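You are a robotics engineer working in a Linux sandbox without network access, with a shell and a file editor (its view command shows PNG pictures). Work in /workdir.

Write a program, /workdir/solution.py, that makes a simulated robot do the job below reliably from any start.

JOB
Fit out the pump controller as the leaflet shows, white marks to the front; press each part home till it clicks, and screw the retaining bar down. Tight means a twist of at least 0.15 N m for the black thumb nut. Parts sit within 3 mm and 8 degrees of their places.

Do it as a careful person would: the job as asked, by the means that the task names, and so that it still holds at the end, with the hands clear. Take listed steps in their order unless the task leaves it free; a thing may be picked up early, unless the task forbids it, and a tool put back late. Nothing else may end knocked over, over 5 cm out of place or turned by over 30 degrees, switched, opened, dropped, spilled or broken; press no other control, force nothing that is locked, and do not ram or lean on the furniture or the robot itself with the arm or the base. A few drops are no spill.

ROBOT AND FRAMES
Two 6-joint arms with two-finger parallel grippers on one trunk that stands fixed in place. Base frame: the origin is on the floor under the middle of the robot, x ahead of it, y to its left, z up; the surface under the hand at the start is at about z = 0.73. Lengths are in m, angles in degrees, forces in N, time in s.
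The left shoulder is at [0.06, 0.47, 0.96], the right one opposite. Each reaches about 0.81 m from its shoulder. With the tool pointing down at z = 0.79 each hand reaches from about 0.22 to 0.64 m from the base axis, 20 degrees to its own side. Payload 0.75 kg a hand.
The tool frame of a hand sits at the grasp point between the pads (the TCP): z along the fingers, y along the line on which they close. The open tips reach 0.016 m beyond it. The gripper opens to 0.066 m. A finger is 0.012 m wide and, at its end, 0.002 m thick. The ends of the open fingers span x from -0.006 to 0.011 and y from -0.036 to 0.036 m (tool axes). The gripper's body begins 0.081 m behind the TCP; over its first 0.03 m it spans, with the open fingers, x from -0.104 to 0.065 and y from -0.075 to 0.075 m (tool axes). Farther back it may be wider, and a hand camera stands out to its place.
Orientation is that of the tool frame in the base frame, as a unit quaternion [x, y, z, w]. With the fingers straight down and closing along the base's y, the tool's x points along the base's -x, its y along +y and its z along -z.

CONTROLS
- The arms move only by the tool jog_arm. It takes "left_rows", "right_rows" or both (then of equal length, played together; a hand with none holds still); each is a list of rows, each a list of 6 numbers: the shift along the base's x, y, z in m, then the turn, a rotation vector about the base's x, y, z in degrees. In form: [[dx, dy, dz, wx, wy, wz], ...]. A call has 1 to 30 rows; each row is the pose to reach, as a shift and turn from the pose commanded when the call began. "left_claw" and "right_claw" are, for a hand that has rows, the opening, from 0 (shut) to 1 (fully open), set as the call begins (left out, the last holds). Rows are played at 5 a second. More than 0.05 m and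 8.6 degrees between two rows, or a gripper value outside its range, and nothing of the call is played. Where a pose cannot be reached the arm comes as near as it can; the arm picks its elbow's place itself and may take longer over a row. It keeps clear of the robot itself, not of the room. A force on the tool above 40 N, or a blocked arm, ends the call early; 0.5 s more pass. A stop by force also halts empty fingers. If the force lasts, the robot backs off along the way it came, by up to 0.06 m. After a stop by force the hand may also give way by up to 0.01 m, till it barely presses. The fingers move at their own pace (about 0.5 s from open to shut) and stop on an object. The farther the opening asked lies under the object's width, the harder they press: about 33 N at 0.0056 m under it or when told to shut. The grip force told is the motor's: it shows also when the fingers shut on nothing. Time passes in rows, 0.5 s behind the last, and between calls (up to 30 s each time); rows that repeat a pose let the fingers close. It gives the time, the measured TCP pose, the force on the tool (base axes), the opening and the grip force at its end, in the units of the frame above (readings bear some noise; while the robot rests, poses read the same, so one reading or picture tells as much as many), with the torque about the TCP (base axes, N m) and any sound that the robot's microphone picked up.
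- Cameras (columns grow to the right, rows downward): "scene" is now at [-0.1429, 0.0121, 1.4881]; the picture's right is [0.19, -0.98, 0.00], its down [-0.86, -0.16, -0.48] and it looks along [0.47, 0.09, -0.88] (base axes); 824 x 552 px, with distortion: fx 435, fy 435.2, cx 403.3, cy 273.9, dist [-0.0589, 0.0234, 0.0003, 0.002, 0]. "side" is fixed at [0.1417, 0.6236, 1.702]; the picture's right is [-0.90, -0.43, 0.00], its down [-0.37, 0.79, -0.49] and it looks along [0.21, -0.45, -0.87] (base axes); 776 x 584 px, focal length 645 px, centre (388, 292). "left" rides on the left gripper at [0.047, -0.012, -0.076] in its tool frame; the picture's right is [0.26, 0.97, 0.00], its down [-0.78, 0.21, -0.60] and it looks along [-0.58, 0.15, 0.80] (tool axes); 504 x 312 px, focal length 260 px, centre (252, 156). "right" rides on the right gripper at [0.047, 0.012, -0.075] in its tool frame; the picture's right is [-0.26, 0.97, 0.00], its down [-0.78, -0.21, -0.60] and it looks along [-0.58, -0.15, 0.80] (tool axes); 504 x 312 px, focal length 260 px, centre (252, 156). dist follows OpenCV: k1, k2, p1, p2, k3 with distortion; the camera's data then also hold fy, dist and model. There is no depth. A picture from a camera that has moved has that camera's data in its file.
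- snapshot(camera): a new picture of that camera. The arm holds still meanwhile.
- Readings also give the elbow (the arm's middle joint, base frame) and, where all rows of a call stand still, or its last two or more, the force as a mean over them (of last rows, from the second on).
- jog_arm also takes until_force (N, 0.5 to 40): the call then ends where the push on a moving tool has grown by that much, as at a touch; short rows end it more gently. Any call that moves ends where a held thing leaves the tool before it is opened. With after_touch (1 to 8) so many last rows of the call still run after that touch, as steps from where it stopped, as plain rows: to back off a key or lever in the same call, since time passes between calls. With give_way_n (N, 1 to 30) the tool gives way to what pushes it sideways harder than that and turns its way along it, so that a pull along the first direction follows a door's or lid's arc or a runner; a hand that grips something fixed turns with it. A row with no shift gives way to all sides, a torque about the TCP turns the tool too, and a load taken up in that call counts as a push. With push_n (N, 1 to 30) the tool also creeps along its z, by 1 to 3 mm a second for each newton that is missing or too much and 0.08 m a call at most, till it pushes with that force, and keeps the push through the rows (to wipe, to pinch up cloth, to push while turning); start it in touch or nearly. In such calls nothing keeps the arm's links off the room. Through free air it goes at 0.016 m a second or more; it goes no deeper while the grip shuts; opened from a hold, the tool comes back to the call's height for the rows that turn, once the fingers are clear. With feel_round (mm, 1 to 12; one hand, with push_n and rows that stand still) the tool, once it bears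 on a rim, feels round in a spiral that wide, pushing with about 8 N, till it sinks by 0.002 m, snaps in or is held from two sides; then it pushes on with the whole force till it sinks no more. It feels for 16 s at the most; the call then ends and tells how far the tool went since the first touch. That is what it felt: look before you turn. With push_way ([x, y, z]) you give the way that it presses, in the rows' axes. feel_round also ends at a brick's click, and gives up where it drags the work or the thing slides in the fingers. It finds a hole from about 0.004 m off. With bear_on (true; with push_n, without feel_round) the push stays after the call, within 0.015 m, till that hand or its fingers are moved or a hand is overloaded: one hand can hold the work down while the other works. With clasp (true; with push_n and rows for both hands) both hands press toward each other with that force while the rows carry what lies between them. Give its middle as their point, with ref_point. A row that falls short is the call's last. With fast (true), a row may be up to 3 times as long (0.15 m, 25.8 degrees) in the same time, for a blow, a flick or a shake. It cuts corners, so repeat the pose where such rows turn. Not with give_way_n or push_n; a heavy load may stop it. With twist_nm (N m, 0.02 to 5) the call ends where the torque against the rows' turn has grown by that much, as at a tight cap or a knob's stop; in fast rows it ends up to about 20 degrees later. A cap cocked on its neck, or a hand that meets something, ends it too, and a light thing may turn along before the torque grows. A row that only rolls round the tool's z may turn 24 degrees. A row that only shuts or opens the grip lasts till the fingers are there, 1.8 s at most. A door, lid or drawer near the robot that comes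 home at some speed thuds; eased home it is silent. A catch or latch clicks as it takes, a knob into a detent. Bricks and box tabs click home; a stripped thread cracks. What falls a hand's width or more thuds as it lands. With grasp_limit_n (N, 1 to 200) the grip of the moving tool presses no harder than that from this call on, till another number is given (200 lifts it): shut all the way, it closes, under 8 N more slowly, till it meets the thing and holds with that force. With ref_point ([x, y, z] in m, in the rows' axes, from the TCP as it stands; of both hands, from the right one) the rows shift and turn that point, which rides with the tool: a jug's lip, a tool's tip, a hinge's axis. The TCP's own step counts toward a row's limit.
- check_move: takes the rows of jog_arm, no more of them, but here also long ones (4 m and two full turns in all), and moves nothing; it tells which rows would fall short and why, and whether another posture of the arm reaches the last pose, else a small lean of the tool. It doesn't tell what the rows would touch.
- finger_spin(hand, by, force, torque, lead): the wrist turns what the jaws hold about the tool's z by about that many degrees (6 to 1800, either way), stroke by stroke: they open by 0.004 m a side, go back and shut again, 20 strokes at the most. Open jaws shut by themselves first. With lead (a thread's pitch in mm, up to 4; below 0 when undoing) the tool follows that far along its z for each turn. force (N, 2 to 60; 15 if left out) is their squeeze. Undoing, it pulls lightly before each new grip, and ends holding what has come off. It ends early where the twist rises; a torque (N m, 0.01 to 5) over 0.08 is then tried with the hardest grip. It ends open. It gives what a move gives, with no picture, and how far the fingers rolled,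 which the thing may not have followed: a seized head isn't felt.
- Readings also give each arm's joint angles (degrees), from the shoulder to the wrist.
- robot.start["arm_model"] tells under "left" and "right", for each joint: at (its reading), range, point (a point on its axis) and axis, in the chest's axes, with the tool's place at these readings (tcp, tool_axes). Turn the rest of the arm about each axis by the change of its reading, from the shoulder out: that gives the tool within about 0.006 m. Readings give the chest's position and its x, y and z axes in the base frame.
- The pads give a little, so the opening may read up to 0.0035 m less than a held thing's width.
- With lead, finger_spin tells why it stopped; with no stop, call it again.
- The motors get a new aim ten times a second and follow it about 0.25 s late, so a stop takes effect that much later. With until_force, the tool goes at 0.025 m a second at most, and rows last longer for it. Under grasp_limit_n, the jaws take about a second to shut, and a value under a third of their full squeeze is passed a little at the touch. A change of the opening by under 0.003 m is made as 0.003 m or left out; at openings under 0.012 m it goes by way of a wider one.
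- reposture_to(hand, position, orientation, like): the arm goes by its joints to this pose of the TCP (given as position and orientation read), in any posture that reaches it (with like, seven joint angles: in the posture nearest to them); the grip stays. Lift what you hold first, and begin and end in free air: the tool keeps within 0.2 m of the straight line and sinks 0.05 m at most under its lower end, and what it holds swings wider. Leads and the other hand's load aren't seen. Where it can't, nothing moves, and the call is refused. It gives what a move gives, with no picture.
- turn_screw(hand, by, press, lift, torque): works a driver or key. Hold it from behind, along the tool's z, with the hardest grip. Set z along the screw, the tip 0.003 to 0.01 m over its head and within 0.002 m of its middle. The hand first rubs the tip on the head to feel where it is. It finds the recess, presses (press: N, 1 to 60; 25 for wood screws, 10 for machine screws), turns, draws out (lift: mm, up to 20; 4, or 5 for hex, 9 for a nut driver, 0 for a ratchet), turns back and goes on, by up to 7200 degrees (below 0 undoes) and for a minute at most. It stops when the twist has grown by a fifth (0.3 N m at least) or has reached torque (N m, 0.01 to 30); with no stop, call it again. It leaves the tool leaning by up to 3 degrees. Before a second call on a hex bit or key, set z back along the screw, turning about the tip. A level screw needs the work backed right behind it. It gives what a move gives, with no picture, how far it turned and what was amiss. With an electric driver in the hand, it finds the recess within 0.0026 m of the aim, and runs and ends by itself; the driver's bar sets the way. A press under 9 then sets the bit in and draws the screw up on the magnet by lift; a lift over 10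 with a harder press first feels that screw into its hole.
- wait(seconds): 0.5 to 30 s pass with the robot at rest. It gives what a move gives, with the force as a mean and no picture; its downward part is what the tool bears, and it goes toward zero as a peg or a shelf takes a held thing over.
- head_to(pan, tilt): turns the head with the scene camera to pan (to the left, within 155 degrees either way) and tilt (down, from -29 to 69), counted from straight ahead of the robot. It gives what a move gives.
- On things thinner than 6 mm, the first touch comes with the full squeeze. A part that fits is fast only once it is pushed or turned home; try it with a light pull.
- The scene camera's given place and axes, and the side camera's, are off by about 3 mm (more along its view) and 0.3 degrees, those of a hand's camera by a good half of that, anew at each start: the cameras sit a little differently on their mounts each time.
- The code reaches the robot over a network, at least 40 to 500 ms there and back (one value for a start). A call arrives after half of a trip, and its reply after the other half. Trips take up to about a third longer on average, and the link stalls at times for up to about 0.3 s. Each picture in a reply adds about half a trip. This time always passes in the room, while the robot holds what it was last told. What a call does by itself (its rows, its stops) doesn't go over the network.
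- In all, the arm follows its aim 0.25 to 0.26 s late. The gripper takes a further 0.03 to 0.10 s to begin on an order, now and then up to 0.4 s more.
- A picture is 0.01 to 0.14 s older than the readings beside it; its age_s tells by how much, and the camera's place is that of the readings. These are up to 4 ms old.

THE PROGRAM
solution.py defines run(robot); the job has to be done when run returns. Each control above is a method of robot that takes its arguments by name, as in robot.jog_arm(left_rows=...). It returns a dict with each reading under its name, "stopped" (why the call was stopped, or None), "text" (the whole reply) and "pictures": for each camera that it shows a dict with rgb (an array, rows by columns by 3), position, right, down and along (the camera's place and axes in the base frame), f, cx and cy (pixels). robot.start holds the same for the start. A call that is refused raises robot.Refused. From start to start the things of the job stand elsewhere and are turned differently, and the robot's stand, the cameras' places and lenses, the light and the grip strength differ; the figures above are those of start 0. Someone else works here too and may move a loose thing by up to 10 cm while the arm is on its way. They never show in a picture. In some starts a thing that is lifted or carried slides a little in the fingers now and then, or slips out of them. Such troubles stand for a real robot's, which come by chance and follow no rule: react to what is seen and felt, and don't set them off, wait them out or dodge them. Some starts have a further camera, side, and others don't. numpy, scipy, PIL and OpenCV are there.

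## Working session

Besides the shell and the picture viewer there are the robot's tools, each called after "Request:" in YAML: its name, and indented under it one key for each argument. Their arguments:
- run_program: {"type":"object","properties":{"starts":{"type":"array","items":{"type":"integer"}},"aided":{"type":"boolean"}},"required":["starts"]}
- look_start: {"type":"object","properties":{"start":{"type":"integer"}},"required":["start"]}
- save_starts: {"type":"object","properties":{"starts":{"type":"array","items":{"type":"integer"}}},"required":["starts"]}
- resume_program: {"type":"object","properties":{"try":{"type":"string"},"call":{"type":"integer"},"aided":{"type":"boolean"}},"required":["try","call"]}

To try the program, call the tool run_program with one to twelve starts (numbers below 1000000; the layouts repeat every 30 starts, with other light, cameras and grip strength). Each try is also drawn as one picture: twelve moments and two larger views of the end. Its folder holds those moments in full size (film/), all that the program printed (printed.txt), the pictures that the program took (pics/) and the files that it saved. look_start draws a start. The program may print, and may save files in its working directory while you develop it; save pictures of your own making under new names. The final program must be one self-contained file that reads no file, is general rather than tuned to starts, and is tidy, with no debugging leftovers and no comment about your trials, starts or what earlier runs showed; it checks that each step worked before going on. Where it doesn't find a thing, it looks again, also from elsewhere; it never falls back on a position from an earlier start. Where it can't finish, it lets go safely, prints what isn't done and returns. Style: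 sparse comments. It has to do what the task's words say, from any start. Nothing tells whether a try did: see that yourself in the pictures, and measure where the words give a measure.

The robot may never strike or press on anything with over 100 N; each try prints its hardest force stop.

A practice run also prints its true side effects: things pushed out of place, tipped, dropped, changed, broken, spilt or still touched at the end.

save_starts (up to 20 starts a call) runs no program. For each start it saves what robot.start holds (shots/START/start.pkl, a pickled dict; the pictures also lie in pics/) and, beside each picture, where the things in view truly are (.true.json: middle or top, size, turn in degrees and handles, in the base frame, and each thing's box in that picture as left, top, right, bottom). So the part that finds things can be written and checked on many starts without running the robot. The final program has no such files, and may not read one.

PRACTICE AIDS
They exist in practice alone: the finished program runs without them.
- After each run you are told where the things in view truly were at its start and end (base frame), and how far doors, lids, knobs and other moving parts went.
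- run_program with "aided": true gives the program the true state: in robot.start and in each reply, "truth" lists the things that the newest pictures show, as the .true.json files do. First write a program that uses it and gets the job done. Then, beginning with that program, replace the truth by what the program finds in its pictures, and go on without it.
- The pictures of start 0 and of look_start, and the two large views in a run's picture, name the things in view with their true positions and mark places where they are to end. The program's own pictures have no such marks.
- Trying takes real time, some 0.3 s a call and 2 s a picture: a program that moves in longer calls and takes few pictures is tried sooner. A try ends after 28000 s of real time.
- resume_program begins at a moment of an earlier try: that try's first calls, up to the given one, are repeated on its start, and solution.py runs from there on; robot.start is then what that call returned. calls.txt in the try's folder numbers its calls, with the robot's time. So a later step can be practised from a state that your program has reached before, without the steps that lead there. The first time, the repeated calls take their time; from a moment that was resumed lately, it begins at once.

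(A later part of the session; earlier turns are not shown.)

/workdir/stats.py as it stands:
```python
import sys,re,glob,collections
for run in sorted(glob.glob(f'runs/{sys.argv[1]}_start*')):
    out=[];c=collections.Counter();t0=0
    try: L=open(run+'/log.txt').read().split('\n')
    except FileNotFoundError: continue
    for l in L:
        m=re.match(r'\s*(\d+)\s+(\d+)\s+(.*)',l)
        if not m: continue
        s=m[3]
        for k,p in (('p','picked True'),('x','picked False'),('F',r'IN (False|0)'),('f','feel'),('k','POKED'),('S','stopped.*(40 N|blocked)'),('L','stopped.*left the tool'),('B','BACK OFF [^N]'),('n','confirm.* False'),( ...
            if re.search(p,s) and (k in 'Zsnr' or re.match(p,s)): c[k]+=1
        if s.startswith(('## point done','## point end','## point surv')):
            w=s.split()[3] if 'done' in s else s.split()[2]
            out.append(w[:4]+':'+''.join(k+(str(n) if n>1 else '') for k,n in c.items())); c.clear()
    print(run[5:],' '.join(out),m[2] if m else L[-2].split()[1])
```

Request:
run_program:
  starts: [63,66,81,69,55,27,28,29,30,41,61,40]

```text
start 63: the program ran to its end; ended at 2611 s after 1667 calls; force stops 0; side effects: none; picture: runs/038_start63/film.png
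truly, at the start (base frame, m): retaining bar middle [0.487, 0.31, 0.756], turned -90.0 degrees; red plug-in card middle [0.617, 0.264, 0.793], turned -90.0 degrees; yellow plug-in card middle [0.617, 0.399, 0.793], turned -90.0 degrees; blue plug-in card middle [0.617, 0.311, 0.793], turned 90.0 degrees; black plug-in card middle [0.617, 0.219, 0.793], turned -90.0 degrees; orange plug-in card middle [0.617, 0.354, 0.793], turned -90.0 degrees; supply module middle [0.679, -0.381, 0.772], turned -64.0 degrees; amber relay middle [0.619, -0.247, 0.75], turned -77.0 degrees; amber relay middle [0.549, -0.248, 0.75], turned 151.0 degrees; green terminal plug middle [0.478, -0.088, 0.748], turned 124.0 degrees; grey terminal plug middle [0.439, -0.289, 0.748], turned -85.0 degrees; black thumb nut middle [0.505, -0.318, 0.747], turned -96.0 degrees; black thumb nut middle [0.564, -0.35, 0.747], turned -34.0 degrees; controller kit board middle [0.562, 0.0, 0.745], turned -90.0 degrees; controller frame middle [0.592, 0.0, 0.807], turned -90.0 degrees
truly, at the end (base frame, m): retaining bar middle [0.633, 0.058, 0.859], turned -91.0 degrees; red plug-in card middle [0.595, 0.122, 0.819], turned -90.0 degrees; yellow plug-in card middle [0.594, 0.09, 0.819], turned -90.0 degrees; blue plug-in card middle [0.594, 0.058, 0.819], turned -91.0 degrees; black plug-in card middle [0.594, 0.026, 0.819], turned -91.0 degrees; orange plug-in card middle [0.593, -0.006, 0.819], turned -91.0 degrees; supply module middle [0.621, -0.087, 0.798], turned -90.0 degrees; amber relay middle [0.592, -0.148, 0.787], turned -90.0 degrees; amber relay middle [0.644, -0.149, 0.787], turned -90.0 degrees; green terminal plug middle [0.538, -0.081, 0.779], turned -91.0 degrees; grey terminal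 plug middle [0.537, -0.141, 0.779], turned -91.0 degrees; black thumb nut middle [0.633, 0.149, 0.87], turned -130.0 degrees; black thumb nut middle [0.631, -0.035, 0.87], turned 128.0 degrees
1667 calls 5084 s
not done []

start 66: the program ran to its end; ended at 2510 s after 1605 calls; force stops 0; side effects: none; picture: runs/038_start66/film.png
truly, at the start (base frame, m): retaining bar middle [0.487, 0.31, 0.756], turned -90.0 degrees; red plug-in card middle [0.617, 0.264, 0.793], turned -90.0 degrees; yellow plug-in card middle [0.617, 0.399, 0.793], turned -90.0 degrees; blue plug-in card middle [0.617, 0.311, 0.793], turned 90.0 degrees; black plug-in card middle [0.617, 0.219, 0.793], turned -90.0 degrees; orange plug-in card middle [0.617, 0.354, 0.793], turned -90.0 degrees; supply module middle [0.725, -0.41, 0.76], turned 16.0 degrees; amber relay middle [0.5, -0.226, 0.75], turned 20.0 degrees; amber relay middle [0.61, -0.287, 0.75], turned 85.0 degrees; green terminal plug middle [0.551, -0.354, 0.748], turned 168.0 degrees; grey terminal plug middle [0.487, -0.297, 0.748], turned -66.0 degrees; black thumb nut middle [0.508, -0.354, 0.747], turned -101.0 degrees; black thumb nut middle [0.467, -0.06, 0.747], turned 96.0 degrees; controller kit board middle [0.562, 0.0, 0.745], turned -90.0 degrees; controller frame middle [0.592, 0.0, 0.807], turned -90.0 degrees
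truly, at the end (base frame, m): retaining bar middle [0.628, 0.062, 0.859], turned -90.0 degrees; red plug-in card middle [0.59, 0.126, 0.819], turned -90.0 degrees; yellow plug-in card middle [0.59, 0.094, 0.819], turned -89.0 degrees; blue plug-in card middle [0.59, 0.062, 0.819], turned -90.0 degrees; black plug-in card middle [0.59, 0.03, 0.819], turned -90.0 degrees; orange plug-in card middle [0.59, -0.002, 0.819], turned -90.0 degrees; supply module middle [0.619, -0.082, 0.798], turned -90.0 degrees; amber relay middle [0.644, -0.144, 0.787], turned -89.0 degrees; amber relay middle [0.592, -0.144, 0.787], turned -90.0 degrees; green terminal plug middle [0.536, -0.077, 0.779], turned -90.0 degrees; grey terminal plug middle [0.536, -0.137, 0.78], turned -89.0 degrees; black thumb nut middle [0.628, 0.154, 0.87], turned -123.0 degrees; black thumb nut middle [0.629, -0.03, 0.871], turned 129.0 degrees
1605 calls 4911 s
not done []

start 81: the program ran to its end; ended at 3089 s after 1597 calls; force stops 0; side effects: none; picture: runs/038_start81/film.png
truly, at the start (base frame, m): retaining bar middle [0.487, 0.31, 0.756], turned -90.0 degrees; red plug-in card middle [0.617, 0.264, 0.793], turned -90.0 degrees; yellow plug-in card middle [0.617, 0.399, 0.793], turned -90.0 degrees; blue plug-in card middle [0.617, 0.311, 0.793], turned 90.0 degrees; black plug-in card middle [0.617, 0.219, 0.793], turned -90.0 degrees; orange plug-in card middle [0.617, 0.354, 0.793], turned -90.0 degrees; supply module middle [0.47, -0.396, 0.76], turned -20.0 degrees; amber relay middle [0.474, -0.186, 0.75], turned -148.0 degrees; amber relay middle [0.556, -0.312, 0.75], turned -28.0 degrees; green terminal plug middle [0.454, -0.253, 0.748], turned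 -85.0 degrees; grey terminal plug middle [0.619, -0.252, 0.748], turned -180.0 degrees; black thumb nut middle [0.535, -0.247, 0.747], turned 45.0 degrees; black thumb nut middle [0.453, -0.033, 0.747], turned -101.0 degrees; controller kit board middle [0.562, 0.0, 0.745], turned -90.0 degrees; controller frame middle [0.592, 0.0, 0.807], turned -90.0 degrees
truly, at the end (base frame, m): retaining bar middle [0.633, 0.064, 0.859], turned -90.0 degrees; red plug-in card middle [0.596, 0.128, 0.819], turned -90.0 degrees; yellow plug-in card middle [0.595, 0.096, 0.819], turned -90.0 degrees; blue plug-in card middle [0.595, 0.064, 0.819], turned -91.0 degrees; black plug-in card middle [0.595, 0.032, 0.819], turned -91.0 degrees; orange plug-in card middle [0.595, 0.0, 0.819], turned -90.0 degrees; supply module middle [0.622, -0.08, 0.798], turned -90.0 degrees; amber relay middle [0.646, -0.142, 0.788], turned -90.0 degrees; amber relay middle [0.594, -0.142, 0.787], turned -90.0 degrees; green terminal plug middle [0.539, -0.075, 0.78], turned -90.0 degrees; grey terminal plug middle [0.539, -0.135, 0.779], turned -90.0 degrees; black thumb nut middle [0.634, 0.156, 0.87], turned 37.0 degrees; black thumb nut middle [0.633, -0.028, 0.87], turned 59.0 degrees
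1597 calls 5757 s
not done []

start 69: the program ran to its end; ended at 1304 s after 649 calls; force stops 0; side effects: none; picture: runs/038_start69/film.png
truly, at the start (base frame, m): retaining bar middle [0.287, 0.31, 0.756], turned -90.0 degrees; red plug-in card middle [0.417, 0.264, 0.793], turned -90.0 degrees; yellow plug-in card middle [0.417, 0.399, 0.793], turned -90.0 degrees; blue plug-in card middle [0.417, 0.311, 0.793], turned 90.0 degrees; black plug-in card middle [0.417, 0.219, 0.793], turned -90.0 degrees; orange plug-in card middle [0.417, 0.354, 0.793], turned -90.0 degrees; supply module middle [0.551, -0.354, 0.755], turned 0.0 degrees; amber relay middle [0.418, -0.231, 0.75], turned 46.0 degrees; amber relay middle [0.45, -0.342, 0.75], turned 163.0 degrees; green terminal plug middle [0.259, -0.165, 0.748], turned -62.0 degrees; grey terminal plug middle [0.278, -0.094, 0.748], turned 84.0 degrees; black thumb nut middle [0.243, -0.056, 0.747], turned 83.0 degrees; black thumb nut middle [0.275, -0.227, 0.747], turned -179.0 degrees; controller frame middle [0.392, 0.0, 0.807], turned -90.0 degrees; controller kit board middle [0.362, 0.0, 0.745], turned -90.0 degrees; controller leaflet middle [0.707, 0.228, 0.863], turned -90.0 degrees
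truly, at the end (base frame, m): retaining bar middle [0.43, 0.065, 0.859], turned 90.0 degrees; red plug-in card middle [0.391, 0.128, 0.819], turned -90.0 degrees; yellow plug-in card middle [0.391, 0.096, 0.819], turned -90.0 degrees; blue plug-in card middle [0.391, 0.064, 0.819], turned -90.0 degrees; black plug-in card middle [0.391, 0.032, 0.819], turned -90.0 degrees; orange plug-in card middle [0.391, 0.0, 0.819], turned -90.0 degrees; supply module middle [0.42, -0.08, 0.798], turned -90.0 degrees; amber relay middle [0.392, -0.142, 0.788], turned -91.0 degrees; amber relay middle [0.444, -0.142, 0.788], turned -89.0 degrees; green terminal plug middle [0.337, -0.075, 0.779], turned -91.0 degrees; grey terminal plug middle [0.337, -0.135, 0.78], turned -90.0 degrees; black thumb nut middle [0.43, -0.028, 0.87], turned 65.0 degrees; black thumb nut middle [0.429, 0.156, 0.87], turned 176.0 degrees
649 calls 2625 s
not done []

start 55: the program ran to its end; ended at 1742 s after 773 calls; force stops 2, the hardest at 40 N; side effects: none; picture: runs/038_start55/film.png
truly, at the start (base frame, m): retaining bar middle [0.287, 0.46, 0.756], turned -90.0 degrees; red plug-in card middle [0.417, 0.414, 0.793], turned -90.0 degrees; yellow plug-in card middle [0.417, 0.549, 0.793], turned -90.0 degrees; blue plug-in card middle [0.417, 0.461, 0.793], turned 90.0 degrees; black plug-in card middle [0.417, 0.369, 0.793], turned -90.0 degrees; orange plug-in card middle [0.417, 0.504, 0.793], turned -90.0 degrees; supply module middle [0.506, -0.305, 0.757], turned -90.0 degrees; amber relay middle [0.333, -0.188, 0.75], turned 2.0 degrees; amber relay middle [0.379, -0.201, 0.75], turned -82.0 degrees; green terminal plug middle [0.331, -0.065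, 0.748], turned -167.0 degrees; grey terminal plug middle [0.25, -0.015, 0.748], turned -29.0 degrees; black thumb nut middle [0.33, -0.119, 0.747], turned -45.0 degrees; black thumb nut middle [0.255, -0.199, 0.747], turned 158.0 degrees; controller frame middle [0.392, 0.15, 0.807], turned -90.0 degrees; controller kit board middle [0.362, 0.15, 0.745], turned -90.0 degrees; controller leaflet middle [0.707, 0.378, 0.863], turned -90.0 degrees
truly, at the end (base frame, m): retaining bar middle [0.43, 0.214, 0.859], turned 90.0 degrees; red plug-in card middle [0.391, 0.278, 0.819], turned -90.0 degrees; yellow plug-in card middle [0.392, 0.246, 0.819], turned -90.0 degrees; blue plug-in card middle [0.392, 0.214, 0.819], turned -89.0 degrees; black plug-in card middle [0.392, 0.182, 0.819], turned -90.0 degrees; orange plug-in card middle [0.392, 0.15, 0.819], turned -90.0 degrees; supply module middle [0.42, 0.07, 0.798], turned -90.0 degrees; amber relay middle [0.445, 0.009, 0.787], turned -90.0 degrees; amber relay middle [0.393, 0.008, 0.788], turned -90.0 degrees; green terminal plug middle [0.337, 0.075, 0.779], turned -89.0 degrees; grey terminal plug middle [0.338, 0.015, 0.78], turned -89.0 degrees; black thumb nut middle [0.43, 0.122, 0.87], turned -97.0 degrees; black thumb nut middle [0.429, 0.306, 0.87], turned 142.0 degrees
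773 calls 3488 s
not done []

start 27: the program ran to its end; ended at 1615 s after 776 calls; force stops 0; side effects: none; picture: runs/038_start27/film.png
truly, at the start (base frame, m): retaining bar middle [0.287, 0.41, 0.756], turned -90.0 degrees; red plug-in card middle [0.417, 0.364, 0.793], turned -90.0 degrees; yellow plug-in card middle [0.417, 0.499, 0.793], turned -90.0 degrees; blue plug-in card middle [0.417, 0.411, 0.793], turned 90.0 degrees; black plug-in card middle [0.417, 0.319, 0.793], turned -90.0 degrees; orange plug-in card middle [0.417, 0.454, 0.793], turned -90.0 degrees; supply module middle [0.487, -0.35, 0.758], turned -90.0 degrees; amber relay middle [0.263, -0.056, 0.75], turned 97.0 degrees; amber relay middle [0.391, -0.102, 0.75], turned 58.0 degrees; green terminal plug middle [0.29, -0.243, 0.748], turned -77.0 degrees; grey terminal plug middle [0.353, -0.257, 0.748], turned -73.0 degrees; black thumb nut middle [0.283, 0.057, 0.747], turned 53.0 degrees; black thumb nut middle [0.411, -0.163, 0.747], turned -82.0 degrees; controller frame middle [0.392, 0.1, 0.807], turned -90.0 degrees; controller kit board middle [0.362, 0.1, 0.745], turned -90.0 degrees; yellow measuring lead middle [0.662, -0.372, 0.732]
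truly, at the end (base frame, m): retaining bar middle [0.428, 0.165, 0.859], turned 90.0 degrees; red plug-in card middle [0.391, 0.228, 0.819], turned -89.0 degrees; yellow plug-in card middle [0.39, 0.196, 0.819], turned -89.0 degrees; blue plug-in card middle [0.391, 0.164, 0.819], turned -89.0 degrees; black plug-in card middle [0.391, 0.132, 0.819], turned -90.0 degrees; orange plug-in card middle [0.391, 0.1, 0.819], turned -89.0 degrees; supply module middle [0.42, 0.021, 0.798], turned -90.0 degrees; amber relay middle [0.392, -0.042, 0.788], turned -90.0 degrees; amber relay middle [0.444, -0.041, 0.788], turned -89.0 degrees; green terminal plug middle [0.337, 0.025, 0.779], turned -90.0 degrees; grey terminal plug middle [0.337, -0.035, 0.779], turned -89.0 degrees; black thumb nut middle [0.43, 0.073, 0.87], turned 50.0 degrees; black thumb nut middle [0.428, 0.257, 0.87], turned -75.0 degrees
776 calls 3177 s
not done []

start 28: the program ran to its end; ended at 1384 s after 706 calls; force stops 0; side effects: none; picture: runs/038_start28/film.png
truly, at the start (base frame, m): retaining bar middle [0.287, 0.41, 0.756], turned -90.0 degrees; red plug-in card middle [0.417, 0.364, 0.793], turned -90.0 degrees; yellow plug-in card middle [0.417, 0.499, 0.793], turned -90.0 degrees; blue plug-in card middle [0.417, 0.411, 0.793], turned 90.0 degrees; black plug-in card middle [0.417, 0.319, 0.793], turned -90.0 degrees; orange plug-in card middle [0.417, 0.454, 0.793], turned -90.0 degrees; supply module middle [0.448, -0.374, 0.755], turned -93.0 degrees; amber relay middle [0.416, -0.111, 0.75], turned -114.0 degrees; amber relay middle [0.306, -0.156, 0.75], turned 77.0 degrees; green terminal plug middle [0.252, -0.053, 0.748], turned -156.0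 degrees; grey terminal plug middle [0.248, -0.175, 0.748], turned -126.0 degrees; black thumb nut middle [0.247, 0.012, 0.747], turned 77.0 degrees; black thumb nut middle [0.335, -0.11, 0.747], turned -151.0 degrees; controller frame middle [0.392, 0.1, 0.807], turned -90.0 degrees; controller kit board middle [0.362, 0.1, 0.745], turned -90.0 degrees; controller leaflet middle [0.707, 0.328, 0.863], turned -90.0 degrees
truly, at the end (base frame, m): retaining bar middle [0.43, 0.165, 0.859], turned 90.0 degrees; red plug-in card middle [0.392, 0.228, 0.819], turned -90.0 degrees; yellow plug-in card middle [0.392, 0.196, 0.819], turned -90.0 degrees; blue plug-in card middle [0.392, 0.164, 0.819], turned -90.0 degrees; black plug-in card middle [0.391, 0.132, 0.819], turned -90.0 degrees; orange plug-in card middle [0.392, 0.1, 0.819], turned -90.0 degrees; supply module middle [0.42, 0.02, 0.798], turned -90.0 degrees; amber relay middle [0.391, -0.042, 0.788], turned -90.0 degrees; amber relay middle [0.443, -0.042, 0.788], turned -90.0 degrees; green terminal plug middle [0.337, 0.026, 0.779], turned -91.0 degrees; grey terminal plug middle [0.336, -0.035, 0.779], turned -90.0 degrees; black thumb nut middle [0.43, 0.072, 0.87], turned 55.0 degrees; black thumb nut middle [0.43, 0.256, 0.87], turned -162.0 degrees
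706 calls 2703 s
not done []

start 29: the program ran to its end; ended at 1502 s after 708 calls; force stops 1, the hardest at 40 N; side effects: none; picture: runs/038_start29/film.png
truly, at the start (base frame, m): retaining bar middle [0.287, 0.46, 0.756], turned -90.0 degrees; red plug-in card middle [0.417, 0.414, 0.793], turned -90.0 degrees; yellow plug-in card middle [0.417, 0.549, 0.793], turned -90.0 degrees; blue plug-in card middle [0.417, 0.461, 0.793], turned 90.0 degrees; black plug-in card middle [0.417, 0.369, 0.793], turned -90.0 degrees; orange plug-in card middle [0.417, 0.504, 0.793], turned -90.0 degrees; supply module middle [0.293, -0.257, 0.76], turned 83.0 degrees; amber relay middle [0.288, 0.144, 0.75], turned -95.0 degrees; amber relay middle [0.33, -0.161, 0.75], turned 41.0 degrees; green terminal plug middle [0.257, -0.076, 0.748], turned -167.0 degrees; grey terminal plug middle [0.328, -0.049, 0.748], turned -158.0 degrees; black thumb nut middle [0.427, -0.129, 0.747], turned 87.0 degrees; black thumb nut middle [0.259, -0.139, 0.747], turned -75.0 degrees; controller frame middle [0.392, 0.15, 0.807], turned -90.0 degrees; controller kit board middle [0.362, 0.15, 0.745], turned -90.0 degrees; controller leaflet middle [0.707, 0.378, 0.863], turned -90.0 degrees
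truly, at the end (base frame, m): retaining bar middle [0.433, 0.215, 0.859], turned -91.0 degrees; red plug-in card middle [0.395, 0.279, 0.819], turned -91.0 degrees; yellow plug-in card middle [0.395, 0.247, 0.819], turned -91.0 degrees; blue plug-in card middle [0.395, 0.215, 0.819], turned -91.0 degrees; black plug-in card middle [0.394, 0.183, 0.819], turned -91.0 degrees; orange plug-in card middle [0.394, 0.151, 0.819], turned -91.0 degrees; supply module middle [0.421, 0.071, 0.798], turned -91.0 degrees; amber relay middle [0.444, 0.008, 0.788], turned -91.0 degrees; amber relay middle [0.392, 0.008, 0.788], turned -91.0 degrees; green terminal plug middle [0.338, 0.076, 0.78], turned -90.0 degrees; grey terminal plug middle [0.337, 0.017, 0.779], turned -90.0 degrees; black thumb nut middle [0.434, 0.306, 0.87], turned 83.0 degrees; black thumb nut middle [0.431, 0.122, 0.87], turned -147.0 degrees; controller frame middle [0.394, 0.151, 0.807], turned -91.0 degrees
708 calls 3051 s
not done []

start 30: the program ran to its end; ended at 1393 s after 755 calls; force stops 0; side effects: none; picture: runs/038_start30/film.png
truly, at the start (base frame, m): retaining bar middle [0.287, 0.41, 0.756], turned -90.0 degrees; red plug-in card middle [0.417, 0.364, 0.793], turned -90.0 degrees; yellow plug-in card middle [0.417, 0.499, 0.793], turned -90.0 degrees; blue plug-in card middle [0.417, 0.411, 0.793], turned 90.0 degrees; black plug-in card middle [0.417, 0.319, 0.793], turned -90.0 degrees; orange plug-in card middle [0.417, 0.454, 0.793], turned -90.0 degrees; supply module middle [0.32, -0.301, 0.76], turned -42.0 degrees; amber relay middle [0.338, -0.108, 0.75], turned 18.0 degrees; amber relay middle [0.241, -0.135, 0.75], turned -10.0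 degrees; green terminal plug middle [0.292, -0.118, 0.748], turned 179.0 degrees; grey terminal plug middle [0.305, -0.164, 0.748], turned 92.0 degrees; black thumb nut middle [0.254, -0.039, 0.747], turned 102.0 degrees; black thumb nut middle [0.263, 0.069, 0.747], turned 46.0 degrees; controller frame middle [0.392, 0.1, 0.807], turned -90.0 degrees; controller kit board middle [0.362, 0.1, 0.745], turned -90.0 degrees; controller leaflet middle [0.707, 0.328, 0.863], turned -90.0 degrees
truly, at the end (base frame, m): retaining bar middle [0.429, 0.165, 0.859], turned 90.0 degrees; red plug-in card middle [0.392, 0.228, 0.82], turned -90.0 degrees; yellow plug-in card middle [0.391, 0.196, 0.819], turned -90.0 degrees; blue plug-in card middle [0.391, 0.164, 0.819], turned -90.0 degrees; black plug-in card middle [0.391, 0.132, 0.819], turned -90.0 degrees; orange plug-in card middle [0.391, 0.1, 0.819], turned -90.0 degrees; supply module middle [0.42, 0.02, 0.797], turned -89.0 degrees; amber relay middle [0.443, -0.042, 0.788], turned -90.0 degrees; amber relay middle [0.392, -0.042, 0.788], turned -90.0 degrees; green terminal plug middle [0.336, 0.025, 0.779], turned -91.0 degrees; grey terminal plug middle [0.337, -0.035, 0.779], turned -89.0 degrees; black thumb nut middle [0.429, 0.072, 0.87], turned 94.0 degrees; black thumb nut middle [0.429, 0.256, 0.87], turned 28.0 degrees
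755 calls 2823 s
not done []

start 41: the program ran to its end; ended at 1590 s after 798 calls; force stops 0; side effects: none; picture: runs/038_start41/film.png
truly, at the start (base frame, m): retaining bar middle [0.387, 0.31, 0.756], turned -90.0 degrees; red plug-in card middle [0.517, 0.264, 0.793], turned -90.0 degrees; yellow plug-in card middle [0.517, 0.399, 0.793], turned -90.0 degrees; blue plug-in card middle [0.517, 0.311, 0.793], turned 90.0 degrees; black plug-in card middle [0.517, 0.219, 0.793], turned -90.0 degrees; orange plug-in card middle [0.517, 0.354, 0.793], turned -90.0 degrees; supply module middle [0.513, -0.421, 0.772], turned -96.0 degrees; amber relay middle [0.343, -0.255, 0.75], turned 82.0 degrees; amber relay middle [0.427, -0.249, 0.75], turned 141.0 degrees; green terminal plug middle [0.341, -0.197, 0.748], turned -75.0 degrees; grey terminal plug middle [0.423, -0.316, 0.748], turned -81.0 degrees; black thumb nut middle [0.379, -0.14, 0.747], turned -104.0 degrees; black thumb nut middle [0.546, -0.205, 0.747], turned 101.0 degrees; controller frame middle [0.492, 0.0, 0.807], turned -90.0 degrees; controller kit board middle [0.462, 0.0, 0.745], turned -90.0 degrees
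truly, at the end (base frame, m): retaining bar middle [0.531, 0.065, 0.859], turned 90.0 degrees; red plug-in card middle [0.492, 0.129, 0.819], turned -90.0 degrees; yellow plug-in card middle [0.492, 0.097, 0.819], turned -90.0 degrees; blue plug-in card middle [0.492, 0.065, 0.819], turned -90.0 degrees; black plug-in card middle [0.492, 0.033, 0.819], turned -90.0 degrees; orange plug-in card middle [0.492, 0.001, 0.819], turned -90.0 degrees; supply module middle [0.521, -0.079, 0.798], turned -90.0 degrees; amber relay middle [0.545, -0.141, 0.787], turned -90.0 degrees; amber relay middle [0.493, -0.141, 0.787], turned -90.0 degrees; green terminal plug middle [0.438, -0.074, 0.779], turned -90.0 degrees; grey terminal plug middle [0.438, -0.135, 0.779], turned -90.0 degrees; black thumb nut middle [0.531, -0.027, 0.87], turned -153.0 degrees; black thumb nut middle [0.53, 0.157, 0.87], turned 77.0 degrees
798 calls 3288 s
not done []

start 61: the program ran to its end; ended at 1932 s after 897 calls; force stops 0; side effects: none; picture: runs/038_start61/film.png
truly, at the start (base frame, m): retaining bar middle [0.387, 0.31, 0.756], turned -90.0 degrees; red plug-in card middle [0.517, 0.264, 0.793], turned -90.0 degrees; yellow plug-in card middle [0.517, 0.399, 0.793], turned -90.0 degrees; blue plug-in card middle [0.517, 0.311, 0.793], turned 90.0 degrees; black plug-in card middle [0.517, 0.219, 0.793], turned -90.0 degrees; orange plug-in card middle [0.517, 0.354, 0.793], turned -90.0 degrees; supply module middle [0.473, -0.413, 0.76], turned 73.0 degrees; amber relay middle [0.389, -0.328, 0.75], turned -80.0 degrees; amber relay middle [0.504, -0.234, 0.75], turned 171.0 degrees; green terminal plug middle [0.352, -0.019, 0.748], turned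 -84.0 degrees; grey terminal plug middle [0.545, -0.329, 0.748], turned -169.0 degrees; black thumb nut middle [0.366, -0.177, 0.747], turned -131.0 degrees; black thumb nut middle [0.435, -0.25, 0.747], turned -130.0 degrees; controller frame middle [0.492, 0.0, 0.807], turned -90.0 degrees; controller kit board middle [0.462, 0.0, 0.745], turned -90.0 degrees
truly, at the end (base frame, m): retaining bar middle [0.528, 0.066, 0.859], turned -89.0 degrees; red plug-in card middle [0.49, 0.129, 0.819], turned -89.0 degrees; yellow plug-in card middle [0.49, 0.097, 0.819], turned -89.0 degrees; blue plug-in card middle [0.49, 0.065, 0.819], turned -89.0 degrees; black plug-in card middle [0.491, 0.033, 0.819], turned -89.0 degrees; orange plug-in card middle [0.491, 0.001, 0.819], turned -89.0 degrees; supply module middle [0.52, -0.079, 0.798], turned -89.0 degrees; amber relay middle [0.545, -0.141, 0.787], turned -89.0 degrees; amber relay middle [0.493, -0.141, 0.787], turned -89.0 degrees; green terminal plug middle [0.437, -0.075, 0.779], turned -89.0 degrees; grey terminal plug middle [0.438, -0.134, 0.78], turned -90.0 degrees; black thumb nut middle [0.53, -0.027, 0.87], turned -139.0 degrees; black thumb nut middle [0.528, 0.157, 0.87], turned -63.0 degrees
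897 calls 3926 s
not done []

start 40: the program ran to its end; ended at 1556 s after 774 calls; force stops 0; side effects: none; picture: runs/038_start40/film.png
truly, at the start (base frame, m): retaining bar middle [0.337, 0.31, 0.756], turned -90.0 degrees; red plug-in card middle [0.467, 0.264, 0.793], turned -90.0 degrees; yellow plug-in card middle [0.467, 0.399, 0.793], turned -90.0 degrees; blue plug-in card middle [0.467, 0.311, 0.793], turned 90.0 degrees; black plug-in card middle [0.467, 0.219, 0.793], turned -90.0 degrees; orange plug-in card middle [0.467, 0.354, 0.793], turned -90.0 degrees; supply module middle [0.566, -0.398, 0.76], turned -63.0 degrees; amber relay middle [0.333, -0.334, 0.75], turned -87.0 degrees; amber relay middle [0.455, -0.282, 0.75], turned -1.0 degrees; green terminal plug middle [0.308, -0.035, 0.748], turned -177.0 degrees; grey terminal plug middle [0.395, -0.29, 0.748], turned -12.0 degrees; black thumb nut middle [0.367, -0.238, 0.747], turned 178.0 degrees; black thumb nut middle [0.328, -0.213, 0.747], turned 165.0 degrees; controller frame middle [0.442, 0.0, 0.807], turned -90.0 degrees; controller kit board middle [0.412, 0.0, 0.745], turned -90.0 degrees
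truly, at the end (base frame, m): retaining bar middle [0.482, 0.066, 0.859], turned 90.0 degrees; red plug-in card middle [0.442, 0.129, 0.819], turned -90.0 degrees; yellow plug-in card middle [0.443, 0.097, 0.819], turned -90.0 degrees; blue plug-in card middle [0.443, 0.065, 0.819], turned -90.0 degrees; black plug-in card middle [0.443, 0.033, 0.819], turned -90.0 degrees; orange plug-in card middle [0.443, 0.001, 0.819], turned -90.0 degrees; supply module middle [0.471, -0.079, 0.798], turned -90.0 degrees; amber relay middle [0.495, -0.141, 0.787], turned -90.0 degrees; amber relay middle [0.443, -0.141, 0.788], turned -90.0 degrees; green terminal plug middle [0.388, -0.074, 0.779], turned -90.0 degrees; grey terminal plug middle [0.388, -0.134, 0.779], turned -90.0 degrees; black thumb nut middle [0.481, 0.157, 0.87], turned 159.0 degrees; black thumb nut middle [0.481, -0.027, 0.87], turned 143.0 degrees
774 calls 3083 s
not done []
```

```bash
cd /workdir && python stats.py 038; for r in runs/038_start*; do echo $r $(grep -B3 "point done .* thumb nut" $r/log.txt | grep turned | sed -E 's/.*turned ([0-9.]+).* tw ([-0-9.]+) .*/\1:\2/' | tr '\n' ' '); done
```

```text
038_start27 surv:n gree:p3f grey:p2f2 rear:p3s2f fron:p2f supp:Bps red:p yell:p blue:s2p blac:p oran:p reta:p2LxBsf2F left:p2 righ:p end: 3177
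038_start28 surv: gree:p3f grey:p2f rear:p2f fron:p2f supp:Bp red:p yell:p blue:p blac:p oran:p reta:p left:p righ:p end: 2703
038_start29 surv: gree:p3sf2 grey:p3f rear:p3fS fron:p2sf supp:p red:p yell:p blue:sp blac:p oran:p reta:p left:p righ:p end: 3051
038_start30 surv: gree:p3f grey:p2rf rear:p2f2 fron:p3f supp:p red:p yell:p blue:s3pF2 blac:p oran:p reta:p left:pf righ:pF end: 2823
038_start40 surv: gree:p2f grey:p2f rear:p3f fron:p3sf supp:p2 red:p yell:p blue:p blac:pF oran:ps reta:ps left:p2 righ:p end: 3083
038_start41 surv: gree:p2f grey:p2f3F rear:p2f fron:p2f supp:p red:p yell:p blue:p blac:ps oran:p reta:p left:p2f righ:p end: 3288
038_start55 surv:n2 gree:xp2sf2 grey:p3f rear:p3f fron:p2f2 supp:S2x2Zsp2 red:p yell:p blue:p blac:np oran:p reta:p left:p2f righ:p end: 3488
038_start61 surv: gree:p2f grey:p4f2 rear:p2f2 fron:p3f2 supp:p2L red:p yell:p blue:p blac:p oran:p reta:s3pf left:p2n2x2B righ:pf end: 3926
038_start63 surv: gree:nxp3f grey:p2f rear:p3f2 fron:p2sf supp:p red:ps yell:p blue:p2s2B blac:p oran:ps reta:ps left:p2f righ:p end: 5084
038_start66 surv:n3 gree:p2f grey:x2sp3f rear:p2f2 fron:p3f2 supp:xp2 red:p yell:p blue:p2nx blac:p5B oran:p reta:p left:p2s3 righ:p end: 4910
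038_start69 surv: gree:p2sf grey:p2f2 rear:p2f fron:pf supp:p2 red:p yell:ps blue:p blac:p oran:p reta:p left:p2s righ:pf end: 2625
038_start81 surv:n3 gree:p2f grey:p3 rear:p2f2 fron:B2p3f supp:p3f2sF red:np yell:p blue:p2 blac:p2F4 oran:n2p reta:p left:p2 righ:p2f2F end: 5757
runs/038_start27 0.22:-0.27 0.22:-0.11
runs/038_start28 0.22:-0.11 0.22:-0.07
runs/038_start29 0.22:0.04 0.22:-0.15
runs/038_start30 0.22:-0.18 0.22:-0.10
runs/038_start40 0.22:-0.14 0.22:-0.15
runs/038_start41 0.22:-0.27 0.22:-0.04
runs/038_start55 0.22:-0.13 0.22:-0.18
runs/038_start61 0.22:-0.21 0.22:-0.12
runs/038_start63 0.22:-0.11 0.22:0.00
runs/038_start66 0.22:-0.20 0.15:-0.08
runs/038_start69 0.22:-0.20 0.22:-0.14
runs/038_start81 0.22:-0.04 0.15:0.09
```

```bash
cd /workdir && for s in 66 81 63 28; do echo == $s; grep -E "turned|rise.*nut|stroke|done .* thumb" runs/038_start$s/log.txt | tail -22 | sed -E "s/\s+/ /g; s/\(the readings are from after the stop\)//; s/stopped in //; s/\((left|right) hand\): the torque against the turn//" | cut -c1-200; done
```

```text
== 66
1525 4699 turned 0.15 252.00 [ 1.1 -1.4 0.9 0.3 0.1 -132. ] [15.3 9.9 -4.1] tw -0.15 22.00 33.20 
1528 4706 rise p380 right thumb nut 1.25 0.55 [ 0. 0.2 1.2 -0.2 0. -0. ]
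1532 4719 turned 0.15 252.00 [ 1.3 -1.1 0.8 0.2 0.4 -132.4] [15.9 9.8 -5.5] tw -0.19 21.60 33.30 
1535 4725 rise p381 right thumb nut 1.65 0.52 [ 0. 0. 1.7 -0.2 -0.2 0.1]
1540 4737 turned 0.15 252.00 [ 0.9 -1.8 1.8 0.4 -0.1 -132.4] [14.4 9.1 -2.3] tw -0.08 21.60 33.10 
1543 4743 rise p382 right thumb nut 1.61 0.51 [ 0. 0.1 1.6 -0.1 -0.2 0. ]
1548 4756 turned 0.15 252.00 [ 1.3 -1.3 4. 0.5 0.4 -132.2] [12.7 7.3 -0.5] tw -0.15 22.00 32.60 
1551 4762 rise p383 right thumb nut 1.44 0.56 [-0. 0.1 1.4 -0. 0. -0. ]
1556 4775 turned 0.15 252.00 [ 1.7 -1.1 5.4 1. 0.1 -132.2] [15.3 10.7 -0.2] tw -0.09 20.90 33.10 
1559 4784 rise p384 right thumb nut 1.64 0.57 [-0.1 0. 1.6 -0.2 -0.1 0. ]
1564 4795 turned 0.15 252.00 [ 1.4 -1.2 4.6 0.6 0.2 -132.3] [16.6 9.4 0.2] tw -0.14 22.30 33.10 
1567 4801 rise p385 right thumb nut 0.84 0.55 [ 0. 0.3 0.8 -0. -0. 0. ]
1570 4813 turned 0.15 252.00 [ 0.9 -1.5 0.8 -0. -0.3 -131.9] [15.2 9. -3.9] tw -0.06 20.90 32.90 
1573 4820 rise p386 right thumb nut 1.19 0.59 [-0. 0.1 1.2 0.1 0.1 -0. ]
1576 4830 turned 0.15 252.00 [ 0.9 -1.6 0.5 -0.1 -0.3 -131.8] [15. 9.5 -3.7] tw -0.05 22.30 33.00 
1579 4837 rise p387 right thumb nut 1.34 0.56 [-0. 0. 1.3 -0.2 -0. 0. ]
1584 4850 turned 0.15 252.00 [ 0.7 -1.5 -1.4 0.6 -1.9 -114.7] [-8. -4.4 -1.6] tw 0.05 20.90 32.60 ['row 3 (right hand): the torque grew by the amount asked; the commanded pose is now the measured one'
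1587 4859 rise p388 right thumb nut 0.81 0.61 [-0. 0.4 0.8 0.4 -0. 0. ]
1593 4879 turned 0.22 252.00 [ 1.2 -1.4 0.4 0.1 0.2 -132.1] [13.6 8.6 -0.5] tw -0.08 21.20 33.50 
1596 4886 rise p390 right thumb nut 0.91 0.53 [-0.1 0.2 0.9 -0.1 -0.1 -0. ]
1601 4898 turned 0.15 252.00 [ 0.1 -2.9 0.8 -0.3 -0.3 -128.2] [-6.3 -2.3 0.1] tw -0.08 21.60 32.20 ['row 5 (right hand): the torque grew by the amount asked; the commanded pose is now the measured one
1604 4906 ## point done right thumb nut
== 81
1517 5520 turned 0.15 252.00 [ 0.3 0.6 1.6 0.2 0.4 -131.9] [12.8 8.2 0.1] tw -0.20 22.30 33.20 
1520 5526 rise p353 right thumb nut 0.27 0.48 [ 0.1 0.1 0.3 -0.2 0.7 0. ]
1523 5539 turned 0.15 252.00 [ -0.9 -0.4 0.1 -0.3 -0.3 -124.8] [-1.6 1.8 -0.1] tw -0.02 20.80 33.20 ['row 4 (right hand): the torque grew by the amount asked; the commanded pose is now the measured on
1526 5549 rise p354 right thumb nut 0.45 0.52 [ 0.2 -0. 0.5 -0.3 0.4 0.1]
1532 5568 turned 0.22 252.00 [ 0.2 0.7 0.8 0.5 0.1 -131.8] [15.4 7.7 -4.5] tw -0.15 22.30 32.20 
1535 5575 rise p356 right thumb nut 0.30 0.45 [ 0.1 0. 0.3 -0.4 0.7 -0. ]
1540 5590 turned 0.15 252.00 [ -0.8 -0.5 -1.1 0.4 -1.2 -118. ] [-3.4 -0.7 0.2] tw 0.20 21.10 32.50 ['row 3 (right hand): the torque grew by the amount asked; the commanded pose is now the measured one
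1543 5597 rise p357 right thumb nut 0.28 0.59 [ 0.1 0.1 0.3 -0.4 0.4 0. ]
1549 5618 turned 0.22 252.00 [ 0.1 0.6 0.9 0.1 0.5 -131.9] [15.3 8.4 -0.6] tw -0.14 21.40 32.70 
1552 5625 rise p359 right thumb nut 0.56 0.47 [ 0.1 -0. 0.6 -0.2 0.6 -0. ]
1557 5640 turned 0.15 252.00 [ 0.2 0.6 2.3 0.5 0.1 -131.7] [11.3 5.2 -4.4] tw -0.07 21.70 33.70 
1560 5646 rise p360 right thumb nut 0.23 0.46 [ 0.3 0. 0.2 -0.4 0.4 -0. ]
1563 5659 turned 0.15 252.00 [ -0.3 0.2 0.4 -0. 0.3 -131.7] [ 8.3 3.5 -1.5] tw 0.06 22.00 33.60 
1566 5666 rise p361 right thumb nut 0.19 0.47 [ 0.3 0. 0.2 -0.4 0.6 -0. ]
1571 5679 turned 0.15 252.00 [ -1.2 -0.7 -0.2 0.1 -0.7 -123.9] [-2.1 1. -0.1] tw 0.03 21.10 33.10 ['row 4 (right hand): the torque grew by the amount asked; the commanded pose is now the measured one'
1574 5687 rise p362 right thumb nut 0 0.58 [ 0. 0.1 -0.3 -0.7 0.4 -0. ]
1580 5710 turned 0.22 252.00 [ -0.4 0.5 0.2 0. -0.3 -131.9] [10.8 4.8 0.3] tw 0.06 22.00 33.00 
1583 5716 rise p364 right thumb nut 0.48 0.50 [ 0.1 -0.1 0.5 -0.3 0.8 -0. ]
1586 5727 turned 0.15 252.00 [ -0.1 0.5 0.8 -0.1 0.4 -132.2] [13.8 7.7 -0.3] tw -0.20 21.40 33.10 
1589 5733 rise p365 right thumb nut 0 0.50 [ 0.2 0.1 -0.1 -0.5 0.6 0. ]
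1593 5746 turned 0.15 252.00 [ -0.9 0.1 -0.2 0.2 -0.5 -126.7] [ 0. 1.8 -0.5] tw 0.09 22.30 32.90 ['row 4 (right hand): the torque grew by the amount asked; the commanded pose is now the measured one']
1596 5752 ## point done right thumb nut
== 63
1596 4881 turned 0.15 252.00 [ 0.6 -0.4 0.4 0.5 0.1 -132.4] [20.2 10.2 -7.2] tw -0.19 22.00 32.90 
1599 4886 rise p384 right thumb nut 0.67 0.58 [-0.1 0.1 0.7 -0.2 0.1 -0. ]
1603 4900 turned 0.15 252.00 [ 1.1 0.1 1.8 0.5 0.6 -132.3] [14.5 7.5 0. ] tw -0.27 21.00 33.00 
1606 4906 rise p385 right thumb nut 0.38 0.59 [-0.1 0.2 0.4 -0.3 0.1 -0. ]
1610 4920 turned 0.15 252.00 [ 0.9 -0.4 0.3 0.5 -0.3 -131.7] [11.7 6.1 -3.4] tw 0.15 22.00 33.10 
1613 4928 rise p386 right thumb nut 0.17 0.57 [ 0. 0.1 0.2 -0.3 0.1 -0. ]
1616 4939 turned 0.15 252.00 [ 0.7 0. 1. 0.1 0.6 -132.4] [10.8 3.9 -4.2] tw -0.23 21.70 33.10 
1619 4944 rise p387 right thumb nut 0.29 0.57 [ 0. 0. 0.3 -0.4 -0. 0. ]
1624 4957 turned 0.15 252.00 [ 1.2 0.4 1.5 0.1 0.1 -131.8] [ 7.1 2.2 -0.5] tw -0.18 21.50 33.50 
1627 4963 rise p388 right thumb nut 0.23 0.59 [-0. 0.2 0.2 -0.3 0.1 0. ]
1630 4974 turned 0.15 252.00 [ 0.1 -0.6 -0.1 -0.3 0. -131.9] [10. 4. -3.3] tw 0.06 22.00 33.20 
1633 4980 rise p389 right thumb nut 0.23 0.57 [-0. 0.2 0.2 -0.3 0.2 0. ]
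1636 4992 turned 0.15 252.00 [ 0.7 -0.3 0.9 0.3 -0.6 -131.7] [ 8.4 2.7 -3.4] tw 0.02 21.00 33.00 
1639 5000 rise p390 right thumb nut 0.39 0.56 [-0.1 -0. 0.4 -0.4 -0. -0. ]
1642 5011 turned 0.15 252.00 [ 0.9 0.1 0.4 0. 0.4 -132.2] [11.4 6.7 -5.3] tw -0.09 22.20 33.00 
1645 5017 rise p391 right thumb nut 0.11 0.57 [ 0. 0.2 0.1 -0.3 0.4 -0. ]
1648 5032 turned 0.15 252.00 [ 0.8 -0. -0.5 0.3 -0.1 -131.9] [11.7 6.1 -3.8] tw -0.04 20.80 33.10 
1651 5039 rise p392 right thumb nut 0.14 0.58 [-0.1 0.1 0.1 -0.4 -0. -0. ]
1654 5051 turned 0.15 252.00 [ -0. -0.7 0.1 -0.2 -0.7 -128. ] [-3.8 -0.3 -2. ] tw 0.13 22.20 32.70 ['row 5 (right hand): the torque grew by the amount asked; the commanded pose is now the measured one
1657 5057 rise p393 right thumb nut 0.10 0.67 [-0. 0.3 0.1 -0. 0.1 -0. ]
1663 5075 turned 0.22 252.00 [ 0.3 -0.6 -1.1 0.5 -0.9 -119.3] [-4.2 -0.5 -1.9] tw 0.00 21.00 33.20 ['row 5 (right hand): the torque grew by the amount asked; the commanded pose is now the measured one
1666 5080 ## point done right thumb nut
== 28
 628 2394 turned 0.15 120.00 [ -0.5 -0.2 2.3 -0.2 0.3 150. ] [ 12.1 -12.4 0. ] tw 0.02 20.70 32.50 
 632 2406 rise p167 right thumb nut 2.96 0.57 [-0.2 0.2 3. -0.3 0.2 0. ]
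 636 2440 turned 0.15 120.00 [ -0.6 -0.3 3.4 -0.1 0.3 150.2] [ 9.8 -10.8 0.1] tw 0.06 21.90 32.90 
 640 2451 rise p168 right thumb nut 2.28 0.59 [-0.3 0.4 2.3 0.2 0.3 0.1]
 645 2480 turned 0.15 120.00 [ -0.2 -0.2 2.3 -0.1 0.1 150.2] [ 9. -10.6 -0.3] tw 0.04 22.20 33.30 
 649 2490 rise p169 right thumb nut 1.58 0.57 [-0.1 0.3 1.6 -0.3 0.1 0. ]
 653 2532 turned 0.15 120.00 [ -0.3 -0.2 1.4 0.1 -0. 150. ] [ 2.6 -4. -1.7] tw 0.08 20.90 33.50 
 657 2543 rise p170 right thumb nut 1.06 0.57 [-0. 0.1 1.1 -0.1 -0.1 -0. ]
 660 2575 turned 0.15 120.00 [ 0.1 -0.8 1. -0.1 -0.2 -108.1] [ 11.1 -12. -0.6] tw 0.05 21.90 32.80 
 664 2585 rise p171 right thumb nut 0.68 0.59 [ 0. 0.1 0.7 -0.2 0.1 0. ]
 667 2602 turned 0.15 120.00 [ 0.3 -0.9 -0.1 0.1 0.1 -24. ] [ 0.2 -0.3 0.6] tw 0.04 22.00 33.00 
 670 2610 rise p172 right thumb nut 0.05 0.58 [-0.1 0.2 0.1 0. 0.2 -0. ]
 673 2625 turned 0.15 120.00 [-0.3 -0.9 -0.4 -0.2 -0.1 30.2] [-4.7 3.3 -3.2] tw 0.03 22.20 33.20 
 676 2631 rise p173 right thumb nut 0.27 0.58 [-0. 0. 0.3 -0. 0.4 -0.1]
 679 2644 turned 0.15 120.00 [ 0.1 0.8 0.7 0.2 -0. 76.6] [-4.5 5.6 -1. ] tw -0.11 22.20 32.80 ['row 7 (left hand): the torque grew by the amount asked; the commanded pose is now the measured one']
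 682 2650 rise p174 right thumb nut 0 0.59 [-0.1 0.3 -0.2 0.1 0.3 -0. ]
 687 2666 turned 0.22 120.00 [-0.2 1.5 -1.2 0.4 0.2 90.5] [-9.1 8.8 -0.4] tw 0.11 20.70 33.00 
 690 2672 rise p175 right thumb nut 0.27 0.61 [-0. -0. 0.3 -0.1 0.1 -0. ]
 694 2680 turned 0.15 120.00 [ 0.2 -0.3 0.6 0.3 -0. 118.4] [ 2.3 -2.5 1.6] tw -0.07 21.50 32.30 ['row 2 (left hand): the torque grew by the amount asked; the commanded pose is now the measured one']
 697 2685 rise p176 right thumb nut 0.12 0.62 [-0.1 0.1 0.1 0.1 0.3 -0.1]
 702 2694 turned 0.22 120.00 [ -0.3 0.5 0.4 0.2 0.2 118.7] [-4. 5.2 0.4] tw -0.07 21.10 33.50 ['row 3 (left hand): the torque grew by the amount asked; the commanded pose is now the measured one']
 705 2699 ## point done right thumb nut
```

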